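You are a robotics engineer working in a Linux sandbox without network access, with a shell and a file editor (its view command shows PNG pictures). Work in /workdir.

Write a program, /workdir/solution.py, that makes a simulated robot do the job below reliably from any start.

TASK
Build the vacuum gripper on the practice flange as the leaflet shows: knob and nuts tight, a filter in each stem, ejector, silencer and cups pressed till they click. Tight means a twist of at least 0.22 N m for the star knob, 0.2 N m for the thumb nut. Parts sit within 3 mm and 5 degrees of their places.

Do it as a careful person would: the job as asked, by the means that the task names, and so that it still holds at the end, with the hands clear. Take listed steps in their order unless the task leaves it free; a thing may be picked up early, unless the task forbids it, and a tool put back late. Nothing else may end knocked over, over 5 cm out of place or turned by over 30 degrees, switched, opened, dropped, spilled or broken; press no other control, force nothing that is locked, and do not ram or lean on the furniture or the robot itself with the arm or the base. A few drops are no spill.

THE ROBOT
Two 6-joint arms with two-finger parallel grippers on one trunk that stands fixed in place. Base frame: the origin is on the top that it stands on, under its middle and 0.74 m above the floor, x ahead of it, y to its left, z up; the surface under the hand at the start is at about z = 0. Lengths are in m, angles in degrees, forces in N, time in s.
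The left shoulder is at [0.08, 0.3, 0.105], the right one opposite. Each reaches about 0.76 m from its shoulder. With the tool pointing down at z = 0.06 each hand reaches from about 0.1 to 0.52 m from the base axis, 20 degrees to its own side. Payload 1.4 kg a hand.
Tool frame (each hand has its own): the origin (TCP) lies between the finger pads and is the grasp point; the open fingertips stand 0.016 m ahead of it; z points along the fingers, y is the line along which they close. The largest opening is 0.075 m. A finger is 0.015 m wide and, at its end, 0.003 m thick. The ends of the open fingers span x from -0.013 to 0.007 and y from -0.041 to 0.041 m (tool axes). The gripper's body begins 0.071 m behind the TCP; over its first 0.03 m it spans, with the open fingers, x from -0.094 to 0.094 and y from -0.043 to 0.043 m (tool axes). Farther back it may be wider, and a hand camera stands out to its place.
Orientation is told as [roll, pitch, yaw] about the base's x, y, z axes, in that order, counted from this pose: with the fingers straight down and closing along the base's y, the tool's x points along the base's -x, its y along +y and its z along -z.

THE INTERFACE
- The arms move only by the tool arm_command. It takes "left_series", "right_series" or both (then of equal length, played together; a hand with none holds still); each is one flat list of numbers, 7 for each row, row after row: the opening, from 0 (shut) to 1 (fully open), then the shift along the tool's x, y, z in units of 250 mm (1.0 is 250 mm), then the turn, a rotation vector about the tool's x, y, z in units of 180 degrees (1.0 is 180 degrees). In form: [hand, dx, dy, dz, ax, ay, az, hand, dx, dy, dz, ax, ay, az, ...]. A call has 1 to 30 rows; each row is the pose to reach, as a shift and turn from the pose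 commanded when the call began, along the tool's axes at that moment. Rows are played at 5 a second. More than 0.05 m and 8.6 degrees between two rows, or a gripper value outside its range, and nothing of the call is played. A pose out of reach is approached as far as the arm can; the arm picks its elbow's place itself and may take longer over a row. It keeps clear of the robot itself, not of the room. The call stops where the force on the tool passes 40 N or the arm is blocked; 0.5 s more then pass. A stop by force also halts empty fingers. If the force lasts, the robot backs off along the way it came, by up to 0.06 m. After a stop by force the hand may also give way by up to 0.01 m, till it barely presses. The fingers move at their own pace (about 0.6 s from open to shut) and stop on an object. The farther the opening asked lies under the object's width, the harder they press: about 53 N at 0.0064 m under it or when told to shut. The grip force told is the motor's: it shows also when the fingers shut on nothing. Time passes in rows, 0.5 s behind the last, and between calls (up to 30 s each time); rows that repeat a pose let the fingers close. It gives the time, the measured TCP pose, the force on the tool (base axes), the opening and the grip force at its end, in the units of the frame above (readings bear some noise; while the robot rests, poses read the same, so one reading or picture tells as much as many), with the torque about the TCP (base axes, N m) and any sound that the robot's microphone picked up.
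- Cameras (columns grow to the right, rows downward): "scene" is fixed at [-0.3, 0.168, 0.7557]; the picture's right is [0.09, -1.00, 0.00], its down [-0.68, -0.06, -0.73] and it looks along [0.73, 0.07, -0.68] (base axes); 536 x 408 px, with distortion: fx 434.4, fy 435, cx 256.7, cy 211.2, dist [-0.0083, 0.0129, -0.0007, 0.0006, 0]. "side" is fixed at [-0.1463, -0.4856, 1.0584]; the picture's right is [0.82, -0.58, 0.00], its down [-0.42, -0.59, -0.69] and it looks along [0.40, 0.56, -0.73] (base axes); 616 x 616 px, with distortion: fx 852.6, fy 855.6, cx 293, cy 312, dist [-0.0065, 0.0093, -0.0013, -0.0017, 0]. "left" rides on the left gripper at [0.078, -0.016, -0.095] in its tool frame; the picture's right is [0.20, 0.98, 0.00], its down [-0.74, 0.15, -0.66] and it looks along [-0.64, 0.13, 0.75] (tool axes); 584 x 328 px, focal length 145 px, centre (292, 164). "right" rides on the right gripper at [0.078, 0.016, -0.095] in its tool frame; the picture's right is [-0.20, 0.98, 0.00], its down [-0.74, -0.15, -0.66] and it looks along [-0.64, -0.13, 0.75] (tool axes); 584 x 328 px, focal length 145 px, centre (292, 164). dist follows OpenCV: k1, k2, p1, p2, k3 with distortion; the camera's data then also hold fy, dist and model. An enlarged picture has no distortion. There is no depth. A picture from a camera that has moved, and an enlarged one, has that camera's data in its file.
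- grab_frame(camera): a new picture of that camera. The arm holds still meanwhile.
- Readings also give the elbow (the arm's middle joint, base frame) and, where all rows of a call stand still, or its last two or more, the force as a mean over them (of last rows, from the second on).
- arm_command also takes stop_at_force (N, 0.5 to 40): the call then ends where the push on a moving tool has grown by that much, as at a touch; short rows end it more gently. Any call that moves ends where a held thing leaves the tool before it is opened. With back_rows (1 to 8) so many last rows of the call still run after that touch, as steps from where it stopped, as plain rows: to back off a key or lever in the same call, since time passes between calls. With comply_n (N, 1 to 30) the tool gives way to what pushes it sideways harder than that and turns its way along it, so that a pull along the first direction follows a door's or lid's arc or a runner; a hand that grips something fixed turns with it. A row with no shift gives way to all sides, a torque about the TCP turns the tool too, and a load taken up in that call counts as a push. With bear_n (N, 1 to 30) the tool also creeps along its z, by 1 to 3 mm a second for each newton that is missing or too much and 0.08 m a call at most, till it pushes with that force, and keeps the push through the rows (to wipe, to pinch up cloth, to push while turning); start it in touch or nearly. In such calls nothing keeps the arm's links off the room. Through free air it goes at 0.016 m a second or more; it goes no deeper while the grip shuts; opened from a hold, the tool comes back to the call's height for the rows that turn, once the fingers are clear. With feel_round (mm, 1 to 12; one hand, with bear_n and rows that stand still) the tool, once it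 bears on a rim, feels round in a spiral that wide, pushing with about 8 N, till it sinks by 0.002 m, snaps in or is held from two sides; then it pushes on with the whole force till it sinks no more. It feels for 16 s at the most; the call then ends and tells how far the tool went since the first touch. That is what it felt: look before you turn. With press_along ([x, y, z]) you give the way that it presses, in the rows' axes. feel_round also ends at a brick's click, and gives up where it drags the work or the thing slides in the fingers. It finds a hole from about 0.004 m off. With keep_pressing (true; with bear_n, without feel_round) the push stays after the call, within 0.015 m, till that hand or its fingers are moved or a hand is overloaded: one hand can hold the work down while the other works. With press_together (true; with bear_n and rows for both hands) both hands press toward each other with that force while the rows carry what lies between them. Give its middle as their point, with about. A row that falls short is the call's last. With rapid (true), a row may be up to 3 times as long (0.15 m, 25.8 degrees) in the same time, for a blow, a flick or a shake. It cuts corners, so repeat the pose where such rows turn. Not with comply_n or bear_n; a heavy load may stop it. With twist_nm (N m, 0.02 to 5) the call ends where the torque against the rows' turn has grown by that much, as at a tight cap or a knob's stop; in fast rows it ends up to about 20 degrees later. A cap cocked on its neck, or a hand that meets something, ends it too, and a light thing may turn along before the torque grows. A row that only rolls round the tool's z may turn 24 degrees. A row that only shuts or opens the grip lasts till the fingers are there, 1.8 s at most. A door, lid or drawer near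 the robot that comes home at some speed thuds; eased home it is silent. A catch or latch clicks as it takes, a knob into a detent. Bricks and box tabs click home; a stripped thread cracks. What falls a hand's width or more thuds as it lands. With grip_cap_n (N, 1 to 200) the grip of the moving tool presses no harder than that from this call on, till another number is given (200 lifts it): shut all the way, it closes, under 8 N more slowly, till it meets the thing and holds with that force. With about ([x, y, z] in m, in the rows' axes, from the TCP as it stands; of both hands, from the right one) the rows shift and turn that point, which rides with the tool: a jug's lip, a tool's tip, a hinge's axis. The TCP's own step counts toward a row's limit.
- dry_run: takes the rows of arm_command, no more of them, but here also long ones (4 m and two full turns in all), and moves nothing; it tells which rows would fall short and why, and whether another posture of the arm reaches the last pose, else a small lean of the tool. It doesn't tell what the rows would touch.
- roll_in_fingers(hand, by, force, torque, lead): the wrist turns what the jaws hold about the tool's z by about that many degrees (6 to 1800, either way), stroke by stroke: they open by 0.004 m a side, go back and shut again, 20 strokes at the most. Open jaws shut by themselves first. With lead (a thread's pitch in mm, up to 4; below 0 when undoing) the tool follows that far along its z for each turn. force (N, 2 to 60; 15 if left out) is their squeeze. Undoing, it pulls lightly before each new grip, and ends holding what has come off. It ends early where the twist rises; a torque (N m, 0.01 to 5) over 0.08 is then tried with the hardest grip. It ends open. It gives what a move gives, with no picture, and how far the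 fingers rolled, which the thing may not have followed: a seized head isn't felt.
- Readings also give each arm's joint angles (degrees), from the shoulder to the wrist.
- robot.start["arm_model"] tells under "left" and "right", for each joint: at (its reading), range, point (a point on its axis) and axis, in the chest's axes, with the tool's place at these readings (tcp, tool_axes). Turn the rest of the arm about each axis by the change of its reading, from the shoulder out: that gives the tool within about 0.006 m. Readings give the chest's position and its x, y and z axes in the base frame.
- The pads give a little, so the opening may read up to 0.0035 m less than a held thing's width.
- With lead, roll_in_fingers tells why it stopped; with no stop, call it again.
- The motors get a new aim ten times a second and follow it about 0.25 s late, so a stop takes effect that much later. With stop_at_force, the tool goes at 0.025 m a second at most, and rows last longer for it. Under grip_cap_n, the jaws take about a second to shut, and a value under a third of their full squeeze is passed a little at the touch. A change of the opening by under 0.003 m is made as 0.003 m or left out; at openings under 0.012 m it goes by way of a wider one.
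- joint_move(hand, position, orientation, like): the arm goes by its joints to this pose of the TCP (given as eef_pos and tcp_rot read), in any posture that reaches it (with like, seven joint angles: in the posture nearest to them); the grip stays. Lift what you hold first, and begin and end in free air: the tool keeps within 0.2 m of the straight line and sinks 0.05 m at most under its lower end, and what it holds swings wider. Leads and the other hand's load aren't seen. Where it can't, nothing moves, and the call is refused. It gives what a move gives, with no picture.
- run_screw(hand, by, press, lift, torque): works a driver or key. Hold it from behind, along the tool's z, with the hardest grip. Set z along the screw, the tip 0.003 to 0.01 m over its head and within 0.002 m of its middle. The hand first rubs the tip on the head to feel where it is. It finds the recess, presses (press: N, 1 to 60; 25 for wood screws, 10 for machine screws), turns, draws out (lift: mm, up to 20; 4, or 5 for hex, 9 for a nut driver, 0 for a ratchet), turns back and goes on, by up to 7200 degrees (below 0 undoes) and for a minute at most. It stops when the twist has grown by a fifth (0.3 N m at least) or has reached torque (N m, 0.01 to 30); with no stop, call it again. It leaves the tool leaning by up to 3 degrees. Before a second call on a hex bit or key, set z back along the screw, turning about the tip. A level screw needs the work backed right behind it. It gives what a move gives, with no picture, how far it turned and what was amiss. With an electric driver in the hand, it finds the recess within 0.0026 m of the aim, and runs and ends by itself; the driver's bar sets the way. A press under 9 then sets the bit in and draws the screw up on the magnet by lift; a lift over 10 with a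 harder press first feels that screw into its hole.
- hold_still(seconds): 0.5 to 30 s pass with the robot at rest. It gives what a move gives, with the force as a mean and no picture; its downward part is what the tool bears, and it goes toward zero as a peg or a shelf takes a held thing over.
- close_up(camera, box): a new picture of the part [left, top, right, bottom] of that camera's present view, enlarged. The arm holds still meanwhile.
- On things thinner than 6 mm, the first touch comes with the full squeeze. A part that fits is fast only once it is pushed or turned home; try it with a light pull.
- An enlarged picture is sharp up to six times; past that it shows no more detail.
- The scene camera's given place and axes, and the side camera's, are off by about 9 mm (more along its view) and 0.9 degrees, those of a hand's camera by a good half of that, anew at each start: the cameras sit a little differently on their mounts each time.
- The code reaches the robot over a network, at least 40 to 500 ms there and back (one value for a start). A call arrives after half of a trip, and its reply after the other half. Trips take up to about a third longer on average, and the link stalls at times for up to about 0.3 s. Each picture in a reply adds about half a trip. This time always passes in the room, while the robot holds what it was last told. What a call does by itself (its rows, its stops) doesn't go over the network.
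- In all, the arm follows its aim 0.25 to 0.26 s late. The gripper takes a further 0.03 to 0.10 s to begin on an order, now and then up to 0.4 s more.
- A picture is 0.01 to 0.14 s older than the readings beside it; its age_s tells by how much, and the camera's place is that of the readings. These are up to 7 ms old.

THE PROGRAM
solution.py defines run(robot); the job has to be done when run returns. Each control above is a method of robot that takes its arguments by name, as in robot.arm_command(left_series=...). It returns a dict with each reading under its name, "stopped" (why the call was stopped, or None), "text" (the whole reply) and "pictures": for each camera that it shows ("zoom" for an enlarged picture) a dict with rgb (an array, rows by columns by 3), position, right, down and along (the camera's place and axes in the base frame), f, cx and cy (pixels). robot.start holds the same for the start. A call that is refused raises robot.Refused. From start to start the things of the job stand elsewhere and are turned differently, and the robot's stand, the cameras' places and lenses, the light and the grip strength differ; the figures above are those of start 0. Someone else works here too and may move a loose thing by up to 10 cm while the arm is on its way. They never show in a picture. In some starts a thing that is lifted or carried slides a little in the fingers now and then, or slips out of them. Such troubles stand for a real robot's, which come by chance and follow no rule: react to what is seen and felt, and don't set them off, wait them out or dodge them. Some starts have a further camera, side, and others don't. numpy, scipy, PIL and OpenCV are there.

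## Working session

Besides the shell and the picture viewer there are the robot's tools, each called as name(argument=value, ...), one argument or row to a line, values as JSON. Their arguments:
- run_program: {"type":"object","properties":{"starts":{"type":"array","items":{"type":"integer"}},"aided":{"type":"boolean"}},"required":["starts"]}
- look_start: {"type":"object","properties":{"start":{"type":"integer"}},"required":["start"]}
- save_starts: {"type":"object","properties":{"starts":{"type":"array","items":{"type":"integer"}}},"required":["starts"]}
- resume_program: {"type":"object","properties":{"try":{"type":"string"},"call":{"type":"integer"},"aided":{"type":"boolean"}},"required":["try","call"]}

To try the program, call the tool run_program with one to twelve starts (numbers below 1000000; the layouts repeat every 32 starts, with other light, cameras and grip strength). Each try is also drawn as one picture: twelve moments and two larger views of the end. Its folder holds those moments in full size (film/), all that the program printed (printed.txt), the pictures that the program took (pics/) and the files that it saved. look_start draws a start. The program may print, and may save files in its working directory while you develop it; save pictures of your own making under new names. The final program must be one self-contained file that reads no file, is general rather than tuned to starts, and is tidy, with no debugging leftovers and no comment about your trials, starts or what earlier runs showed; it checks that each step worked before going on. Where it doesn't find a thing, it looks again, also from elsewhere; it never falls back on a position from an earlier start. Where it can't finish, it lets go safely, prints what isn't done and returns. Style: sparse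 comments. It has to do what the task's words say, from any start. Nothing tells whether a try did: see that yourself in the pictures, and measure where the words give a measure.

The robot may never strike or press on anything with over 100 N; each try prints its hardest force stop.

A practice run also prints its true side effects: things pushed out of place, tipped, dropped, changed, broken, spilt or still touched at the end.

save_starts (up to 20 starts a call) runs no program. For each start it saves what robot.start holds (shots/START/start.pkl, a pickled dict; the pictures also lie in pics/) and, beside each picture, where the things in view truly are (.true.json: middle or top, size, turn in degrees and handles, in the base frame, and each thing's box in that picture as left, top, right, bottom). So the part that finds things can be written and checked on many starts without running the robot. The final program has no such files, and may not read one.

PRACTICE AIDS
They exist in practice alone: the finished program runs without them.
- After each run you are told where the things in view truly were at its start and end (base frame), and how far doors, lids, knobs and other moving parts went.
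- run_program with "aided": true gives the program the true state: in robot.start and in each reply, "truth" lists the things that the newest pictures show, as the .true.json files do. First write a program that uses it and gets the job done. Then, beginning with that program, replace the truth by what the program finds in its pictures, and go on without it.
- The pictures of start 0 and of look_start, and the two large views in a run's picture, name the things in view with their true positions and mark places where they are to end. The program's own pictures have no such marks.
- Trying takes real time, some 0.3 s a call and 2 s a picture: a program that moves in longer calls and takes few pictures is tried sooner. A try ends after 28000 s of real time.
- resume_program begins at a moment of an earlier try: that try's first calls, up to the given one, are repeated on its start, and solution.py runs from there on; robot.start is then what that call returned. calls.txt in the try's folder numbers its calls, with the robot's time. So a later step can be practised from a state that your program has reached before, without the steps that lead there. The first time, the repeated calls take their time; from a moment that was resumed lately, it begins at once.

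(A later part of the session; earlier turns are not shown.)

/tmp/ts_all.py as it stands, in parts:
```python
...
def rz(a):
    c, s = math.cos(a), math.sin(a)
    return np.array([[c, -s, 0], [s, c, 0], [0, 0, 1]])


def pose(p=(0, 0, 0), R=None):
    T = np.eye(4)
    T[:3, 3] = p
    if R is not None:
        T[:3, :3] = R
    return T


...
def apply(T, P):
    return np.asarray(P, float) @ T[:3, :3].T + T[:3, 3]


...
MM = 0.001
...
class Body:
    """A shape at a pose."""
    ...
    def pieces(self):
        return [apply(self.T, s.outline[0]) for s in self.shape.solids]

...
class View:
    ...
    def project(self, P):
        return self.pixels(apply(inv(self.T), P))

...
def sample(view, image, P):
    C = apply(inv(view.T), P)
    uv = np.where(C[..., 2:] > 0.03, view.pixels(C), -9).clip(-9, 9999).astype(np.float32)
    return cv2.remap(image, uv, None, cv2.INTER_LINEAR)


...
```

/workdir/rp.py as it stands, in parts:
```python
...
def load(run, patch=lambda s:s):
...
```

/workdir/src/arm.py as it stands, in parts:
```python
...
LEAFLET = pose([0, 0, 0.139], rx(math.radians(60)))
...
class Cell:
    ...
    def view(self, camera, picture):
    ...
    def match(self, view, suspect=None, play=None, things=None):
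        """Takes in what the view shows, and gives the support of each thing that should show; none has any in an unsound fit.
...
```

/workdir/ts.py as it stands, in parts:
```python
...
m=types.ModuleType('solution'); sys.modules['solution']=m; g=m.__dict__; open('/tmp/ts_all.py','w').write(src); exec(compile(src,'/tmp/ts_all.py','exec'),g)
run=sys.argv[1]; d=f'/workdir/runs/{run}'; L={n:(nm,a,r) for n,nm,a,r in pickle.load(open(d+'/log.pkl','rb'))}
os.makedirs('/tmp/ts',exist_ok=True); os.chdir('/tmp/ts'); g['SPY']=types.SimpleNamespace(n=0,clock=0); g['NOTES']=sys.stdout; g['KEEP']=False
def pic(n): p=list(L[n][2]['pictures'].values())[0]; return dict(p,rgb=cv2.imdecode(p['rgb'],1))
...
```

resume_program(
  try="052_start101",
  call=543,
)

```text
start 101: the program ran to its end; ended at 1510 s after 265 calls; force stops 0; side effects: none; picture: runs/054_start101/film.png
truly, at the start (base frame, m): gripper frame middle [0.236, 0.434, 0.02], turned -84.0 degrees; cup stem middle [0.459, -0.042, 0.029], turned -91.0 degrees; filter middle [0.409, -0.041, 0.016], turned -91.0 degrees; cup stem middle [0.458, -0.09, 0.029], turned -91.0 degrees; filter middle [0.408, -0.088, 0.016], turned -91.0 degrees; cup stem middle [0.457, -0.138, 0.029], turned -91.0 degrees; filter middle [0.407, -0.136, 0.016], turned -91.0 degrees; cup stem middle [0.455, -0.186, 0.029], turned -91.0 degrees; filter middle [0.405, -0.184, 0.016], turned -91.0 degrees; keeper plate middle [0.363, 0.485, 0.016], turned -6.0 degrees; keeper plate middle [0.435, 0.478, 0.016], turned -6.0 degrees; star knob middle [0.193, 0.05, 0.008], turned -60.0 degrees; suction cup middle [0.17, -0.024, 0.018], turned -64.0 degrees; suction cup middle [0.21, -0.096, 0.018], turned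 -94.0 degrees; suction cup middle [0.196, -0.177, 0.018], turned -75.0 degrees; suction cup middle [0.29, -0.259, 0.018], turned -59.0 degrees
truly, at the end (base frame, m): gripper frame middle [0.285, 0.153, 0.062], turned -90.0 degrees; cup stem middle [0.335, 0.066, 0.073], turned -91.0 degrees; cup stem middle [0.235, 0.065, 0.073], turned -100.0 degrees; filter middle [0.235, 0.065, 0.098], turned -96.0 degrees; cup stem middle [0.335, 0.239, 0.073], turned -57.0 degrees; filter middle [0.335, 0.24, 0.098], turned -52.0 degrees; cup stem middle [0.235, 0.239, 0.073], turned -106.0 degrees; filter middle [0.235, 0.239, 0.098], turned -26.0 degrees; keeper plate middle [0.285, 0.066, 0.066], turned -90.0 degrees; keeper plate middle [0.285, 0.239, 0.066], turned -90.0 degrees; star knob middle [0.285, 0.152, 0.066], turned -56.0 degrees; suction cup middle [0.235, 0.065, 0.107], turned -45.0 degrees; suction cup middle [0.335, 0.066, 0.107], turned -65.0 degrees; suction cup middle [0.335, 0.239, 0.107], turned -13.0 degrees; suction cup middle [0.235, 0.239, 0.107], turned 21.0 degrees; thumb nut middle [0.285, 0.24, 0.078], turned 66.0 degrees
built
calls 808 real 666 cpu 26
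```

```bash
cd /workdir; grep -v "candidate\|route\|   look\|stroke \|guess\|patch\|loosened\|  at " runs/054_start101/notes.txt | cut -c1-170 | head -70
```

```text
[543 0] ===== ejector 11 real 0 cpu 1
[560 1100] take ejector [-0.74  0.23  0.53] [-0.9 -0.2  0.5]
[561 1102] took ejector 0.0206 [ 5.4  0.  28.5] [164.3   3.  -79.4]
[564 1105] lifted [ 5.3 -0.2 28.3] [163.5   3.2 -79.4] [ 0.5  0.1 -1.5]
[576 1128] press 19 [ 0.6  0.4 18.8] 0.0206 []
[577 1129] HEARD snap None
[577 1129] press 21.5 [ 0.7  1.8 20.5] 0.0206 ['snap']
[581 1133] inspect ejector 0.54 [0.  0.  0.1] [-0.2 -0.  50.5]
[581 1133] ===== filter 12 real 93 cpu 5
[596 1161] take filter [-1.19  0.53  0.24] [ 0.8 -0.4 -0.5]
[597 1162] took filter 0.0103 [ 6.7 -0.  31.8] [ 167.9  -11.  -131.5]
[600 1165] lifted [ 7.   0.4 31.8] [ 168.6  -11.1 -131.4] [-1.4  1.3  0. ]
[615 1191] inspect filter 0.78 [ 0.2 -0.1  0.2] [0.1 0.2 2.5]
[615 1191] ===== filter 13 real 159 cpu 8
[620 1198] take filter [-0.24  0.55  1.53] [ 0.6 -0.1 -0.8]
[621 1199] took filter 0.0105 [ 8.   0.  30.2] [ 164.4  -15.8 -134.4]
[624 1202] lifted [ 8.6  0.4 30.1] [ 164.9  -16.1 -134.3] [-1.1  0.3 -0.3]
[635 1219] inspect filter 0.76 [ 0.1 -0.1  0.4] [ 0.   0.  -6.5]
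[635 1219] ===== filter 14 real 197 cpu 10
[640 1226] take filter [-0.78  0.37  0.45] [-0.3 -0.7  0. ]
[641 1228] took filter 0.0103 [12.7  0.  30.1] [ 157.3  -24.7 -135. ]
[644 1231] lifted [13.5 -0.1 30. ] [ 158.2  -23.9 -135.4] [-2.3  3.4 -0.8]
[657 1252] inspect filter 0.79 [-0.2  0.1  0.2] [ 0.1 -0.  38. ]
[657 1252] ===== filter 15 real 236 cpu 11
[662 1260] take filter [-0.53 -0.03 -0.1 ] [ 1.2  0.  -0.4]
[663 1261] took filter 0.0105 [14.6 -0.  30.1] [ 155.4  -29.  -136.6]
[666 1264] lifted [15.4 -0.1 29. ] [ 156.1  -28.1 -137.1] [-1.4  0.7  0. ]
[679 1286] inspect filter 0.77 [0.1 0.  0.3] [ 0.1  0.  64.6]
[679 1286] ===== cup 16 real 281 cpu 13
[684 1294] take cup [-1.15  0.5   0.51] [ 0.6 -0.8  0.2]
[685 1296] took cup 0.0363 [ 3.4 -0.  25.1] [-164.9   -5.5  109.7]
[688 1300] lifted [ 3.4 -0.  25.1] [-164.9   -5.5  109.7] [-0.4  1.5 -0.3]
[703 1330] press 19 [ 0.4 -0.5 18.3] 0.0397 []
[704 1331] HEARD snap None
[704 1331] press 21.5 [ 1.5 -0.1 20.4] 0.0397 ['snap']
[708 1335] inspect cup 0.99 [ 0.1  0.2 -0.2] [  0.1   0.  119.4]
[708 1335] ===== cup 17 real 361 cpu 15
[713 1343] take cup [-0.47  0.45  0.21] [ 0.  -0.1  0.7]
[714 1345] took cup 0.0359 [ 4.5 -0.  25.4] [-164.7   -5.   107.8]
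[717 1349] lifted [ 3.6 -0.4 27. ] [-164.3   -4.8  107.9] [-0.7  0.6 -0.2]
[731 1377] press 19 [-1.2 -0.4 17.6] 0.0395 []
[732 1378] press 21.5 [-0.8 -0.3 21. ] 0.0395 []
[733 1379] press 24 [ 0.6 -0.2 21.8] 0.0395 []
[734 1381] HEARD snap None
[734 1381] press 26.5 [ 0.  -1.4 20.7] 0.0395 ['snap']
[738 1385] inspect cup 0.99 [ 0.2  0.3 -0.6] [  0.1   0.  108.5]
[738 1385] ===== cup 18 real 452 cpu 19
[744 1396] take cup [-0.17  0.41 -1.41] [-0.3  0.5 -0.5]
[745 1398] took cup 0.0361 [ 7.4 -0.  28.4] [-158.6   -5.8  104.6]
[748 1401] lifted [ 7.2 -0.4 29.5] [-158.3   -5.5  104.7] [-0.2  0.1 -0.1]
[760 1426] press 19 [ 0.6  0.4 19.3] 0.0399 []
[761 1427] press 21.5 [ 0.1  0.7 20. ] 0.0399 []
[762 1429] press 24 [-0.2  0.3 21.9] 0.0399 []
[763 1430] HEARD snap None
[763 1430] press 26.5 [ 1.6  0.5 23. ] 0.0399 ['snap']
[767 1434] inspect cup 1.00 [ 0.   0.3 -0.4] [  0.2   0.  152.3]
[767 1434] ===== cup 19 real 544 cpu 21
[774 1449] take cup [-1.57  0.28 -0.18] [ 0.3 -0.6 -0.2]
[775 1452] took cup 0.0359 [12.7 -0.  25.2] [-141.1  -14.3  107. ]
[778 1455] lifted [12.1 -0.8 26.4] [-141.9  -13.6  107.6] [-0.1 -0.6 -0.9]
[791 1482] regrip [ 0.3  2.1 27. ] [180.   10.   82.1]
[798 1496] take cup [-0.16 -0.05  0.01] [ 0.4 -1.4 -0.2]
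[799 1498] took cup 0.0399 [ 2.9  0.  26.9] [-169.8    1.4   82.2]
[801 1501] press 19 [ 0.4 -0.6 18.3] 0.0395 []
[802 1502] press 21.5 [ 0.2  1.  20.4] 0.0395 []
[803 1504] HEARD snap None
[803 1504] press 24 [-1.2 -1.6 19.9] 0.0393 ['snap']
[807 1508] inspect cup 0.99 [ 0.   0.2 -0. ] [  0.1  -0.1 169.4]
```

View /workdir/runs/054_start101/film.png

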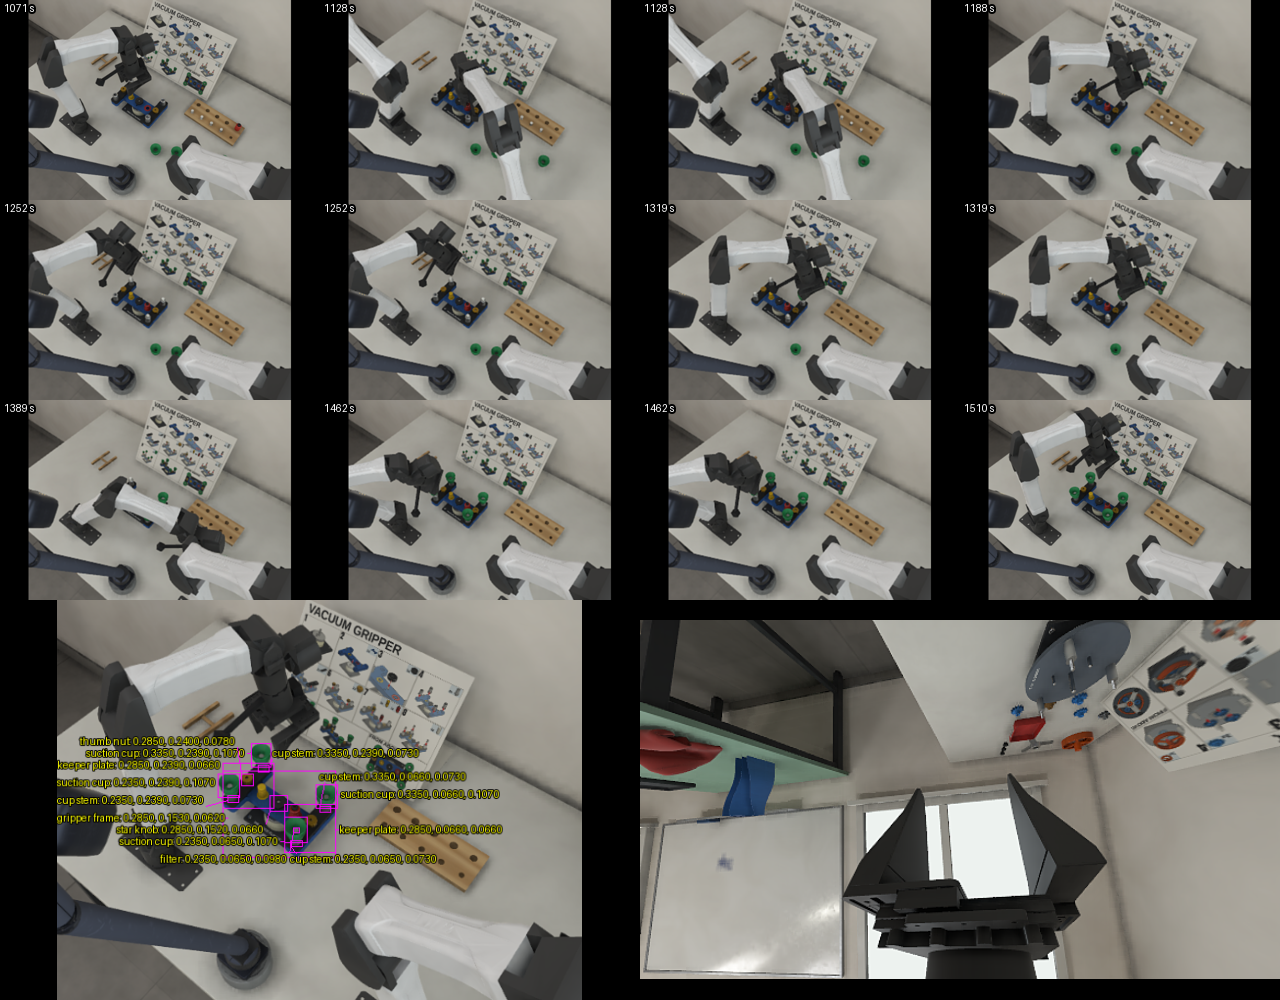

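```bash
cd /workdir && grep -v "candidate\|route\|   look\|stroke\|guess\|patch\|loosened\|  at \|drawn" runs/051_start14/notes.txt | cut -c1-170 | head -50; ls runs/051_start14/*.pkl; cat src/z.py; python3 -c "
import pickle,numpy as np
d=pickle.load(open('leaf.pkl','rb')); print(type(d)); 
for k in (14,27,7,22): print(k, d[k])"
```

```text
[9 8] leaflet left 0.63 [ 12. 288.   0.] [0. 0. 4.]
[10 8] found frame left [591.  505.1   0.1] [  -0.     0.  -104.6]
[11 8] found keeper left [778.2 333.2  12.3] [ -0.   -0.2 138.9]
[15 8] found tray side [377.5   7.1  -0. ] [   0.    -0.1 -144.4]
[16 8] found keeper side [837.9 295.7  10.1] [ -0.3   0.7 139.3]
[17 8] found cup side [171.6 -31.9  -0. ] [ 0.  -0.1 -0. ]
[18 8] found cup side [211.2  73.5  -0. ] [ 0. -0. -0.]
[19 8] found cup side [319.6 140.1  -0. ] [ 0. -0. -0.]
[20 8] found cup side [256.2 179.   -0. ] [ 0. -0. -0.]
[21 8] found knob side [313.6 223.1   0. ] [-0. -0.  0.]
[22 8] found nut side [231.9 244.2   0. ] [ 0. -0. -0.]
[23 8] found nut side [130.5 248.7   0. ] [ 0. -0. -0.]
[23 8] ===== frame 0 real 32 cpu 4
[23 8] drag [778.6 339.2  12. ] [  0.1  -0.3 139.4] -> [646.9 306.2   0. ] [ 0.  0. 95.] [  0.   56.8 -60. ] 18
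[45 48] found keeper left [635.9 322.    1.4] [  0.3   0.1 119.5]
[45 48] set aside keeper [635.9 322.    1.4] [  0.3   0.1 119.5] -> [369.5 431.8  -0. ] [  0.    0.  113.1] 0.29
[50 54] take keeper [ 1.15 -0.15  0.09] [ 1.6 -0.1  0.5]
[51 56] took keeper 0.0328 [ 2.4 -0.  17.5] [-143.3    0.    90. ]
[54 58] lifted [ 2.3  0.1 17.6] [-143.3   -0.1   90.1] [-0.1  0.2 -0.2]
runs/051_start14/ck_23.pkl
runs/051_start14/log.pkl


def main(robot):
    cell = Cell(robot); b = Builder(cell, find_flange(cell)); b.prepare(); arm = b.arm
    ks = sorted(b.loose('keeper'), key=lambda t: arm.away(t.p)); k = ks[1]
    room = Room(arm, b.bodies(*ks, *b.loose('frame'))); start = hook_point(arm, k); print(start, arm.away(start), show(k.T), show(cell.leaflets[0]))
    names = [x.kind for x in b.bodies(*ks, *b.loose('frame')) + cell.furniture() for s in x.shape.solids] + ['robot'] * 200
    for slew, roll in itertools.product([0, -8, 8, -16, 16, -24, 24], [-60, 60, -78, 78, -92, 92, -105, 105]):
        out = []
        for tilt in range(56, 75, 2):
            T = hook_pose(arm, start, *np.radians([slew, tilt, roll])); q = arm.tool.joints_for(T)
            if q is None or len(out) > 3: continue
            G = room.gaps(placed(T, room.body)); i, j = np.unravel_index(G.argmin(), G.shape)
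            out.append('t%d %.2f(e%.0f l%.0f %s%d %.0f)' % (tilt, room.strain(T, 0), np.degrees(q[2]), lowest(placed(T, room.sole)) * 1e3, names[i][:4], j, G.min() * 1e3))
        print(slew, roll, *out)
    print(np.degrees(hook_angles(room, start))); print(plan_drag(arm, k, b.bodies(*ks, *b.loose('frame')), 0))
<class 'dict'>
14 [[ 0.9998477   0.01745241  0.          0.024     ]
 [-0.01745241  0.9998477   0.          0.288     ]
 [ 0.          0.          1.          0.        ]
 [ 0.          0.          0.          1.        ]]
27 [[ 0.99756405  0.06975647  0.          0.068     ]
 [-0.06975647  0.99756405  0.          0.24      ]
 [ 0.          0.          1.          0.        ]
 [ 0.          0.          0.          1.        ]]
7 [[ 0.9961947   0.08715574  0.          0.024     ]
 [-0.08715574  0.9961947   0.          0.264     ]
 [ 0.          0.          1.          0.        ]
 [ 0.          0.          0.          1.        ]]
22 [[ 1.    -0.     0.     0.008]
 [ 0.     1.     0.     0.292]
 [ 0.     0.     1.     0.   ]
 [ 0.     0.     0.     1.   ]]
```

```bash
cd /workdir && grep -n "leaflet" src/shapes.py; cat > /tmp/a.py <<'E'
import sys
sys.argv=['ts.py','051_start14','none']; exec(open('/workdir/ts.py').read())
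b=g['restore']('051_start14',23); cell=b.cell; fl=b.fitted[0]
for a in cell.arms: a.parked = a is not b.arm
cams={c.name:c for c in [b.arm.camera]+cell.fixed}
ims=[]
for n in L:
    if n<=23 and L[n][0]=='grab_frame':
        name=L[n][1]['camera']; print(n,name)
        v=cell.view(cams[name],pic(n)); im=v.rgb[:,:,::-1].copy()
        for T,c in ((cell.leaflets[0],(0,0,255)),(pose([.024,.288,0],rz(np.radians(-1))),(255,0,0))):
            B=Body('leaflet',fl.T@T@LEAFLET)
            for p in B.pieces():
                uv=cv2.convexHull(np.float32(v.project(p))); cv2.polylines(im,[np.int32(uv*16)],True,c,1,cv2.LINE_AA,4)
        ims.append(cv2.resize(im,None,fx=616/im.shape[1],fy=616/im.shape[1]))
ims=[np.pad(i,((0,616-i.shape[0]),(0,0),(0,0))) for i in ims]
cv2.imwrite('/workdir/v/m.png',np.hstack(ims))
E
rm -f v/*.png; python3 /tmp/a.py
```

```text
152:    'leaflet': Shape([Slab(None, 428, 305, -200, 0, step=50)]),
9 left
14 side
```

View /workdir/v/m.png

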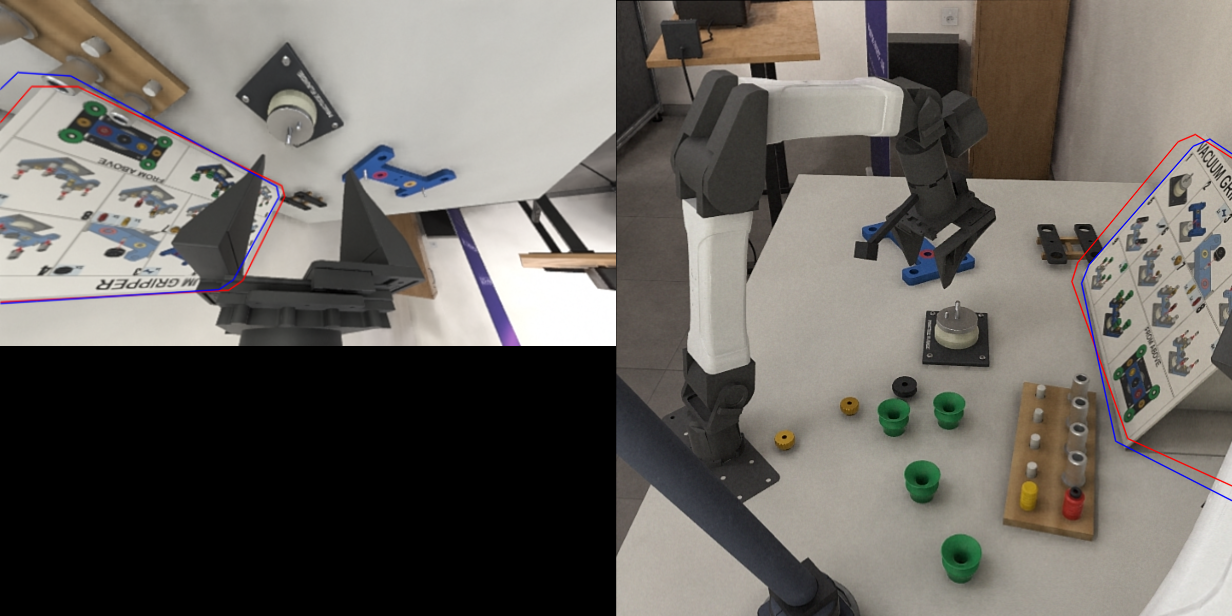

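```bash
cd /workdir && cat src/shapes.py
```

```text
# ---------------------------------------------------------------- shapes of the parts (mm in, metres kept)

MM = 0.001
STEP = 1.6 * MM


def circle(x, y, z, r, step=STEP):
    a = np.linspace(0, 2 * math.pi, max(20, int(2 * math.pi * r / step)), endpoint=False)
    c, s = np.cos(a), np.sin(a)
    return np.stack([x + r * c, y + r * s, z + 0 * a], 1), np.stack([-s, c, 0 * a], 1)


def segment(a, b, step=STEP):
    a, b = np.asarray(a, float), np.asarray(b, float)
    n = max(1, int(np.linalg.norm(b - a) / step))
    return a + np.outer((np.arange(n) + 0.5) / n, b - a), np.tile(unit(b - a), (n, 1))


def joined(curves):
    return tuple(np.concatenate(column) for column in zip(*curves))


class Round:
    """An upright turned piece, given as (radius, height) pairs from below."""

    def __init__(self, cue, profile, at=(0, 0)):
        self.cue = cue
        self.r, self.z = np.array(profile, float).T * MM
        self.x, self.y = np.array(at, float) * MM
        self.z0, self.z1 = self.z[0], self.z[-1]
        self.centre = np.array([self.x, self.y, (self.z0 + self.z1) / 2])
        self.corner = self.r.max()
        self.half = np.full(2, self.corner)
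        self.size = math.hypot(self.corner, (self.z1 - self.z0) / 2)
        self.rims = [circle(self.x, self.y, z, r) for r, z in zip(self.r, self.z)]
        self.outline = joined(self.rims)

    def inside(self, P):
        return np.hypot(P[..., 0] - self.x, P[..., 1] - self.y) < np.interp(P[..., 2], self.z, self.r)

    def edges(self, eye):
        curves = list(self.rims)
        away, bearing = math.hypot(eye[0] - self.x, eye[1] - self.y), math.atan2(eye[1] - self.y, eye[0] - self.x)
        for r0, z0, r1, z1 in zip(self.r, self.z, self.r[1:], self.z[1:]):
            reach = r0 + (r1 - r0) * (eye[2] - z0) / (z1 - z0)
            if z1 - z0 > 2.5 * MM and abs(reach) < away:
                for sign in (-1, 1):
                    a = bearing + sign * math.acos(reach / away)
                    c, s = math.cos(a), math.sin(a)
                    curves.append(segment([self.x + r0 * c, self.y + r0 * s, z0], [self.x + r1 * c, self.y + r1 * s, z1]))
        return joined(curves)


class Slab:
    """A level plate with rounded corners."""

    def __init__(self, cue, length, width, z0, z1, corner=0.0, at=(0, 0), step=2.5):
        self.cue = cue
        self.half = np.array([length, width]) * MM / 2
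        self.z0, self.z1, self.corner = z0 * MM, z1 * MM, corner * MM
        self.centre = np.array([*at, (z0 + z1) / 2]) * MM
        self.size = math.hypot(*self.half, (self.z1 - self.z0) / 2)
        (a, b), (c, d) = self.half, self.half - self.corner
        curves = []
        for z in (self.z0, self.z1):
            for s in (-1, 1):
                curves += [segment([-c, s * b, z], [c, s * b, z], step * MM), segment([s * a, -d, z], [s * a, d, z], step * MM)]
            if corner > 2:
                P, T = circle(0, 0, z, self.corner)
                curves.append((P + np.sign(P) * [c, d, 0], T))
        P, T = joined(curves)
        self.outline = P + [*self.centre[:2], 0], T

    def inside(self, P):
        d = np.maximum(np.abs(P[..., :2] - self.centre[:2]) - self.half + self.corner, 0)
        return np.hypot(d[..., 0], d[..., 1]) <= self.corner

    def edges(self, eye):
        return self.outline


class Wedge:
    """A piece of oblong section, given as rows (z, x0, x1, y0, y1)."""

    def __init__(self, cue, rows):
        self.cue = cue
        self.z, *self.sides = np.array(rows, float).T * MM
        self.z0, self.z1 = self.z[0], self.z[-1]
        x0, x1, y0, y1 = self.sides
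        ribs = np.array([np.stack([x, y, self.z], 1) for x, y in ((x0, y0), (x1, y0), (x1, y1), (x0, y1))])
        self.centre = (ribs.min((0, 1)) + ribs.max((0, 1))) / 2
        self.size = np.linalg.norm(ribs - self.centre, axis=2).max()
        self.outline = joined([segment(a, b, MM) for rib in ribs for a, b in zip(rib, rib[1:])]
                              + [segment(ribs[k - 1, -1], ribs[k, -1], 0.3 * MM) for k in range(4)])

    def inside(self, P):
        x0, x1, y0, y1 = (np.interp(P[..., 2], self.z, side) for side in self.sides)
        return (P[..., 0] > x0) & (P[..., 0] < x1) & (P[..., 1] > y0) & (P[..., 1] < y1)

    def edges(self, eye):
        return self.outline


class Shape:
    """Solid pieces, and marks: level circles (cue of their inside, x, y, z, radius), which face down at z = 0 and else up."""

    def __init__(self, solids, marks=()):
        self.solids = solids
        self.bottom, self.top = min(s.z0 for s in solids), max(s.z1 for s in solids)
        self.points = np.vstack([s.outline[0][::5] for s in solids])
        self.radius = np.hypot(self.points[:, 0], self.points[:, 1]).max()
        self.marks = []
        for cue, *place in marks:
            x, y, z, r = np.array(place, float) * MM
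            P, T = circle(x, y, z, r)
            self.marks.append((cue, P, T, np.cross(T, UP)))


CORNERS = [(i, j) for i in (-1, 1) for j in (-1, 1)]
STEM_AT, STUD_AT, PORT_AT = (87, 50), 87, 45
FLANGE_TOP, FRAME_THICK, COLLAR, KEEPER_THICK, TRAY_TOP, REST_TOP = 42, 16, 4, 8, 14, 12

FINGER = [(-68, -94, 6.5, 2.5, 25), (-50, -94, 6.5, 2.5, 23), (-38, -58.5, 6.5, 2.1, 16.2), (-17.6, -35.5, 6.5, 0.75, 7.5),
          (12, -7.4, 6.5, -0.1, 2.05), (13, -6.4, 5.5, -0.1, 1.9)]


def finger(sign):
    rows = [(z, x0, x1, *sorted((sign * y0, sign * y1))) for z, x0, x1, y0, y1 in FINGER]
    return Shape([Wedge(None, rows[:3]), Wedge('dark', rows[2:4]), Wedge('dark', rows[3:])])


# Each part's origin is the middle of the face that it rests on once built in.
SHAPES = {
    'finger+': finger(1), 'finger-': finger(-1),
    'palm': Shape([Slab(None, 106, 92, -89, -61, 0, (-44, 0)), Round(None, [(29, -165), (29, -89)], (-44, 0))]),
    'flange': Shape(
        [Slab('dark', 129.4, 99.5, 0, 7.8), Round('light', [(34, 7.8), (34, 20.6), (28, 31)]),
         Round('any', [(31.5, 34.3), (31.5, 42)]), Round('any', [(4, 42), (4, 71.4), (3.2, 72.2)]),
         Round('any', [(3, 42), (3, 52), (1.5, 54)], (0, -16))],
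        [('light', 54.2 * i, 39.2 * j, 10.2, 4.4) for i, j in CORNERS] + [('any', 0, 0, 42, 31.5)]),
    'frame': Shape(
        [Slab('blue', 150, 48, 0, 16)] + [Slab('blue', 34, 136, 0, 16, 8, (s * STUD_AT, 0)) for s in (-1, 1)]
        + [Round('any', [(3, 16), (3, 39.2), (2.3, 40)], (s * STUD_AT, 0)) for s in (-1, 1)],
        [('hole', i * STEM_AT[0], j * STEM_AT[1], 16, 8.2) for i, j in CORNERS]
        + [('yellow', -PORT_AT, 0, 16.1, 13), ('blue', -PORT_AT, 0, 16.1, 6.2), ('red', PORT_AT, 0, 16.1, 15),
           ('blue', PORT_AT, 0, 16.1, 8.2), ('hole', 0, 0, 16, 4.3), ('hole', 0, -16, 16, 3.3)]),
    'keeper': Shape([Slab('dark', 33.8, 135.7, 0, 8, 6)], [('any', 0, s * STEM_AT[1], 8, 11.4) for s in (-1, 1)] + [('hole', 0, 0, 8, 3.3)]),
    'tray': Shape([Slab('wood', 240, 100, 0, 14, step=4)]),
    'plinth': Shape([Slab(None, 74, 204, 0, 12, step=10)]),
    'leaflet': Shape([Slab(None, 428, 305, -200, 0, step=50)]),
    'wall': Shape([Slab(None, 3000, 200, 0, 1200, step=200)]),
    'stem': Shape([Round('any', [(7, -10), (8, -9), (8, 0)]), Round('any', [(14, 0), (14, 4)]), Round('any', [(11, 4), (11, 38.8), (9.9, 40)])],
                  [('hole', 0, 0, 39.3, 6.35), ('any', 0, 0, 4, 14)]),
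    'filter': Shape([Round('white', [(5, 0), (6, 1), (6, 23), (5, 24)])]),
    'silencer': Shape([Round('yellow', [(4.3, -9), (5, -8.2), (5, 0)]),
                       Round('yellow', [(9, 0), (9, 8), (8.4, 9), (8.4, 22), (9, 23), (9, 29.3), (7, 31.5)])]),
    'ejector': Shape([Round('yellow', [(5.3, -9.4), (6, -8.6), (6, 0)]),
                      Round('red', [(11, 0), (11, 8), (10.4, 9), (10.4, 22), (11, 23), (11, 29), (9, 31.2)]),
                      Round('dark', [(6.4, 31.2), (6.4, 36.4), (5.4, 37.4)])]),
    'knob': Shape([Round('dark', [(10, 0), (10, 6)]), Round('dark', [(17.1, 6), (17.1, 16)])], [('hole', 0, 0, z, 4.3) for z in (0, 16)]),
    'nut': Shape([Round('yellow', [(8.1, 0), (8.1, 6)]), Round('yellow', [(12.1, 6), (12.6, 7), (12.6, 15), (12.1, 16)])],
                 [('hole', 0, 0, z, 3.3) for z in (0, 16)]),
    'cup': Shape([Round('green', [(14.9, 0), (14.9, 12), (19, 16.5), (20, 18.5), (19.8, 20.5), (13.5, 26.5), (21.5, 34.5), (21.5, 35)])]),
}
```

```bash
cd /workdir && cat src/vision.py
```

```text
# ---------------------------------------------------------------- fitting shapes to pictures

# Weights on red, green and blue under which a thing reads higher than what lies around it; the colours come first,
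# and the last two may read higher or lower.
CUES = {'blue': (-1, 0, 1), 'green': (-0.5, 1, -0.5), 'yellow': (0.5, 0.5, -1), 'wood': (1.2, 0, -1.2), 'red': (1, -1, 0),
        'dark': (-0.33, -0.33, -0.33), 'hole': (-0.4, -0.4, -0.6), 'light': (0.33, 0.33, 0.33), 'white': (0.2, 0.2, 0.8),
        'any': (0.33, 0.33, 0.33)}
CUE_NAMES = list(CUES)
DARK, WHITE, ANY = (CUE_NAMES.index(name) for name in ('dark', 'white', 'any'))


class Body:
    """A shape at a pose."""

    def __init__(self, kind, T):
        self.kind, self.T, self.shape = kind, T, SHAPES[kind]

    def pieces(self):
        return [apply(self.T, s.outline[0]) for s in self.shape.solids]

    def middle(self):
        return apply(self.T, (self.shape.bottom + self.shape.top) / 2 * UP)

    def floor(self):
        return np.vstack(self.pieces())[:, 2].min()


def table_white(rgb):
    px = rgb.reshape(-1, 3)[::7].astype(float)
    level = px.mean(1)
    px = px[(np.ptp(px, axis=1) < 0.25 * level) & (level > 0.55 * np.percentile(level, 90))]
    return np.median(px, axis=0)


class View:
    def __init__(self, picture, white=None):
        self.rgb = picture['rgb']
        self.h, self.w = self.rgb.shape[:2]
        self.f = np.array([picture['f'], picture.get('fy') or picture['f']], float)
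        self.c = np.array([picture['cx'], picture['cy']], float) - 0.5
        dist = picture.get('dist')
        if dist is not None and np.any(dist):
            K = np.array([[self.f[0], 0, self.c[0]], [0, self.f[1], self.c[1]], [0, 0, 1]])
            self.rgb = cv2.undistort(self.rgb, K, np.array(dist, float))
        u, _, v = np.linalg.svd(np.array([picture['right'], picture['down'], picture['along']], float).T)
        self.T = pose(picture['position'], u @ v)
        self.white = table_white(self.rgb) if white is None else white
        self.image = (self.rgb / self.white).astype(np.float32)
        self.blocked = np.zeros((self.h, self.w), bool)
        self.slopes = {}

    def pixels(self, C):
        return C[..., :2] / np.maximum(C[..., 2:], 1e-3) * self.f + self.c

    def project(self, P):
        return self.pixels(apply(inv(self.T), P))

    def rays(self, uv):
        d = (np.asarray(uv, float) - self.c) / self.f
        return np.concatenate([d, np.ones_like(d[..., :1])], -1) @ self.T[:3, :3].T

    def on_level(self, uv, z):
        d = self.rays(uv)
        return self.T[:3, 3] + d * ((z - self.T[2, 3]) / np.minimum(d[..., 2:], -1e-3))

    def free(self, uv, margin=2):
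        u, v = uv[..., 0], uv[..., 1]
        ok = (u > margin) & (v > margin) & (u < self.w - 1 - margin) & (v < self.h - 1 - margin)
        return ok & ~self.blocked[np.clip(v, 0, self.h - 1).astype(int), np.clip(u, 0, self.w - 1).astype(int)]

    def outlines(self, groups):
        """A mask of the convex outlines of groups of points."""
        mask, back = np.zeros((self.h, self.w), np.uint8), inv(self.T)
        for points in groups:
            C = apply(back, points)
            C = C[C[:, 2] > 0.02]
            if len(C) > 2:
                cv2.fillConvexPoly(mask, cv2.convexHull(np.clip(self.pixels(C), -3e4, 3e4).round().astype(np.int32)), 1)
        return mask > 0

    def slope(self, cue, blur):
        """Gradient of a cue, scaled so that a sharp step reads as its height."""
        if (cue, blur) not in self.slopes:
            g = cv2.GaussianBlur(self.image @ np.float32(CUES[CUE_NAMES[cue]]), (0, 0), blur)
            k = 2.5 * math.hypot(blur, 1.0) / 8
            self.slopes[cue, blur] = np.dstack([cv2.Sobel(g, -1, 1, 0), cv2.Sobel(g, -1, 0, 1)]) * k
        return self.slopes[cue, blur]

    def falls(self, uv, normal, cues, blur):
        """How much each sample's cue falls along its normal; uv is samples by trials by 2."""
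        out = np.zeros(uv.shape[:2], np.float32)
        for cue in np.unique(cues):
            pick = cues == cue
            g = cv2.remap(self.slope(cue, blur), uv[pick].astype(np.float32), None, cv2.INTER_LINEAR)
            n = normal[pick][:, None, :].astype(np.float32)
            along = -(g[..., 0] * n[..., 0] + g[..., 1] * n[..., 1])
            across = np.abs(g[..., 0] * n[..., 1] - g[..., 1] * n[..., 0])
            out[pick] = np.maximum((np.abs(along) if cue >= WHITE else along) - 0.7 * across, 0)
        return out


def first_hits(things, eye, dirs):
    """For rays eye + t * dirs: t of the first solid met, and a number for its thing and cue."""
    depth, owner = np.full(len(dirs), np.inf), np.full(len(dirs), -1)
    steps = np.linspace(0.002, 0.998, 24)
    for k, thing in enumerate(things):
        back = inv(thing.T)
        e, D = apply(back, eye), dirs @ back[:3, :3].T
        dd = (D * D).sum(1)
        for solid in thing.shape.solids:
            mid = D @ (solid.centre - e) / dd
            half = solid.size ** 2 - ((e + D * mid[:, None] - solid.centre) ** 2).sum(1)
            near = np.flatnonzero((half > 0) & (mid > 0))
            if not len(near):
                continue
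            d, half, mid = D[near], np.sqrt(half[near] / dd[near]), mid[near]
            dz = np.where(np.abs(d[:, 2]) < 1e-6, 1e-6, d[:, 2])
            ta, tb = (solid.z0 - e[2]) / dz, (solid.z1 - e[2]) / dz
            lo, hi = np.maximum(np.minimum(ta, tb), mid - half), np.minimum(np.maximum(ta, tb), mid + half)
            t = lo[:, None] + (hi - lo)[:, None] * steps
            t = np.where(solid.inside(e + d[:, None] * t[..., None]) & (hi > lo)[:, None], t, np.inf).min(1)
            nearer = t < depth[near]
            depth[near[nearer]] = t[nearer]
            owner[near[nearer]] = 16 * k + (CUE_NAMES.index(solid.cue) if solid.cue else 15)
    return depth, owner


def visible_edges(view, thing, scene, most=500):
    """The thing's edges that the view shows: points in its own frame, outward normals in the picture, cues."""
    things = [thing] + [t for t in scene if t is not thing]
    eye, to_camera = view.T[:3, 3], inv(view.T) @ thing.T
    own_eye = apply(inv(thing.T), eye)
    parts = [(s.cue, *s.edges(own_eye), None) for s in thing.shape.solids if s.cue] + thing.shape.marks
    P, T = joined([p[1:3] for p in parts])
    cues = np.concatenate([np.full(len(p[1]), CUE_NAMES.index(p[0])) for p in parts])
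    out = np.concatenate([np.zeros_like(p[1]) if p[3] is None else p[3] for p in parts])
    C = apply(to_camera, P)
    uv = view.pixels(C)
    keep = (C[:, 2] > 0.02) & view.free(uv)
    P, T, cues, out, C, uv = (a[keep] for a in (P, T, cues, out, C, uv))
    if not len(P):
        return P, uv, cues
    along = view.pixels(apply(to_camera, P + 1e-4 * T)) - uv
    normal = along[:, ::-1] * [1, -1] / (np.linalg.norm(along, axis=1, keepdims=True) + 1e-9)
    side = normal * (0.45 * MM * view.f[0] / C[:, 2:])
    depth, owner = first_hits(things, eye, view.rays(np.concatenate([uv - side, uv + side])))
    depth, owner = depth.reshape(2, -1), owner.reshape(2, -1)
    is_mark = out.any(1)
    mine = owner == cues
    grain = 5 * MM * C[:, 2] / np.linalg.norm(C, axis=1)
    behind = np.where(mine[0], depth[1], depth[0]) > C[:, 2] - 0.3 * grain
    front = np.where(mine[0], depth[0], depth[1]) > C[:, 2] - 2 * grain
    beyond = np.where(mine[0], owner[1], owner[0])
    beyond = np.where(beyond < 0, 15, beyond % 16)
    outline = (mine[0] != mine[1]) & behind & front & ((beyond != cues) | (cues == ANY))
    keep = np.where(is_mark, (depth.min(0) > C[:, 2] - 0.5 * grain) & ((own_eye[2] > P[:, 2]) == (P[:, 2] > 0)), outline)
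    outward = ((view.pixels(apply(to_camera, P + 1e-4 * out)) - uv) * normal).sum(1) > 0
    borrow = ~is_mark & np.isin(cues, (DARK, WHITE)) & (beyond < DARK)
    normal = normal * np.where(np.where(is_mark, outward, mine[0]) != borrow, 1, -1)[:, None]
    cues = np.where(borrow, beyond, cues)
    keep = np.flatnonzero(keep)
    if len(keep) > most:
        keep = keep[np.linspace(0, len(keep) - 1, most).astype(int)]
    return P[keep], normal[keep], cues[keep]


def pixel_motion(view, P):
    """Pixels of world points and their change with the points' places."""
    C = apply(inv(view.T), P)
    A = np.zeros((len(P), 2, 3))
    A[:, 0, 0], A[:, 1, 1] = view.f[0] / C[:, 2], view.f[1] / C[:, 2]
    A[:, :, 2] = -view.f * C[:, :2] / C[:, 2:] ** 2
    return view.pixels(C), A @ view.T[:3, :3].T


def twist_motion(A, arms):
    return np.concatenate([A, np.cross(arms[:, None, :], A)], 2)


def strength(fall):
    fall = np.maximum(fall - 0.02, 0)
    return fall / (fall + 0.08)


def search(view, uv, normal, cues, J, trials=1500):
    """The change x (unit normal prior) whose pixel shifts J x put the most samples on edges."""
    rng = np.random.default_rng(0)
    if len(uv) > 260:
        pick = np.linspace(0, len(uv) - 1, 260).astype(int)
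        uv, normal, cues, J = uv[pick], normal[pick], cues[pick], J[pick]
    _, gain, axes = np.linalg.svd(J.reshape(-1, J.shape[2]) / math.sqrt(len(J)), full_matrices=False)
    X = rng.normal(size=(trials, len(gain))) * np.where(np.arange(len(gain)) < 2, 1.3, 0.8) @ axes
    X[0] = 0
    blur = min([b for b in (1, 1.5, 2, 3, 4, 6) if b > gain[0] / 8] + [8])
    while True:
        moved = uv[:, None] + np.moveaxis(J @ X.T, 2, 1)
        score = strength(view.falls(moved, normal, cues, blur)).mean(0) - 0.004 * (X * X).sum(1)
        best = X[np.argsort(-score)[:12]]
        if blur == 1 and len(X) < trials:
            return best[0]
        scatter = np.minimum(1.0 * blur / np.maximum(gain, 1e-6), 0.5)
        X = np.repeat(best, 40, 0) + (rng.normal(size=(480, len(gain))) * scatter) @ axes
        X[::40] = best
        blur = max([b for b in (1.5, 2, 3, 4, 6) if b < 0.7 * blur] + [1])


def settle(view, uv, normal, cues, J, x, pulls):
    """Robust least squares from the change x on: the new x, its covariance, and which samples lie on edges."""
    offsets = np.arange(-5, 5.01, 0.5)
    fall = view.falls(uv[:, None] + normal[:, None] * offsets[:, None], normal, cues, 1)
    a, b, c = fall[:, :-2], fall[:, 1:-1], fall[:, 2:]
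    peak = np.where((b >= a) & (b > c) & (b > 0.35 * fall.max(1, keepdims=True)), strength(b), 0)
    where = offsets[1:-1] + 0.25 * (a - c) / np.minimum(a - 2 * b + c, -1e-6)
    N = (normal[:, :, None] * J).sum(1)
    share = min(1.0, 60 / len(uv))
    step = np.zeros(len(x))
    rows = np.arange(len(uv))
    for width in (2.5, 2.0, 1.5, 1.2, 1.0, 1.0):
        like = peak / (1 + ((where - (N @ step)[:, None]) / width) ** 2) ** 2
        k = like.argmax(1)
        weight, target = like[rows, k] * pulls, np.where(like[rows, k] > 0, where[rows, k], 0)
        H = N.T @ (N * (weight * share / 0.5 ** 2)[:, None]) + np.eye(len(x))
        step = np.linalg.solve(H, N.T @ (weight * share / 0.5 ** 2 * target) - x)
    found = (peak[rows, k] > 0.25) & (np.abs(target - N @ step) < 1.5)
    return x + step, np.linalg.inv(H), found


class Fit:
    """Moves bodies by spread @ x (six rows each: shift and turn; x is unit normal) till their edges meet the picture's.
    A body's support is the share of its visible edges that were found; bodies with little support don't pull."""

    def __init__(self, view, bodies, spread, others=(), wide=True):
        self.view, self.bodies, scene = view, bodies, list(bodies) + list(others)
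        self.spreads = spread.reshape(len(bodies), 6, -1)
        self.starts = [b.T for b in bodies]
        self.x, self.cov = np.zeros(spread.shape[1]), np.eye(spread.shape[1])
        self.support, self.count = np.zeros(len(bodies)), np.zeros(len(bodies), int)
        pulls = np.ones(len(bodies))
        for turn in range(3):
            if turn < 2:
                self.edges = [visible_edges(view, b, scene) for b in bodies]
            uv, normal, cues, J, whose = self.samples()
            if len(uv) < 8:
                return
            if turn == 0 and wide:
                self.place(search(view, uv, normal, cues, J))
                continue
            x, self.cov, self.found = settle(view, uv, normal, cues, J, self.x, pulls[whose])
            self.place(x)
            self.count = np.bincount(whose, minlength=len(bodies))
            self.support = np.bincount(whose, self.found, len(bodies)) / np.maximum(self.count, 1)
            pulls = self.support > 0.25

    def sound(self):
        pulls = self.support > 0.25
        found = self.support[pulls] @ self.count[pulls]
        return found >= max(20, 0.55 * self.count[pulls].sum(), 0.25 * self.count.sum())

    def place(self, x):
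        self.x = x
        for body, start, spread in zip(self.bodies, self.starts, self.spreads):
            body.T = nudged(start, spread @ x)

    def samples(self):
        out = []
        for k, (body, spread, (P, normal, cues)) in enumerate(zip(self.bodies, self.spreads, self.edges)):
            P = apply(body.T, P)
            uv, A = pixel_motion(self.view, P)
            out.append((uv, normal, cues, twist_motion(A, P - body.T[:3, 3]) @ spread, np.full(len(P), k)))
        return joined(out)


def spread(xy=0.0, z=0.0, tilt=0.0, yaw=0.0):
    """Spread of a pose, from mm and degrees."""
    return np.diag([xy * MM, xy * MM, z * MM, *np.radians([tilt, tilt, yaw])])
```

```bash
cd /workdir && cat > /tmp/a.py <<'E'
import sys,glob
sys.argv=['ts.py','051_start14','none']; exec(open('/workdir/ts.py').read())
ims=[]
for run in ['052_start99','052_start101','052_start96','052_start103','051_start14','052_start102']:
    d=f'/workdir/runs/{run}'; L={n:(nm,a,r) for n,nm,a,r in pickle.load(open(d+'/log.pkl','rb')) if n<40}
    ck=min(int(f.split('_')[-1][:-4]) for f in glob.glob(d+'/ck_*.pkl'))
    b=g['restore'](run,ck); cell=b.cell; fl=b.fitted[0]
    cams={c.name:c for c in [b.arm.camera]+cell.fixed}
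    k=0
    for n in L:
        if n<=ck and L[n][0]=='grab_frame' and k<2:
            name=L[n][1]['camera']
            v=cell.view(cams[name],pic(n)); cell.match(v)
            x,y=np.meshgrid(np.arange(-240,240,1.2),np.arange(180,-180,-1.2)); P=apply(fl.T@cell.leaflets[0]@LEAFLET,np.dstack([x,y,0*x])*MM)
            im=sample(v,v.rgb,P)[:,:,::-1].copy(); cv2.putText(im,f'{run} {name}',(2,12),0,0.45,(0,0,255),1); ims.append(im); k+=1
while len(ims)%4: ims.append(0*ims[0])
cv2.imwrite('/workdir/v/m.png',np.vstack([np.hstack(ims[i:i+4]) for i in range(0,len(ims),4)]))
E
rm -f v/*.png; python3 /tmp/a.py | grep -v look
```

```text
(no output)
```

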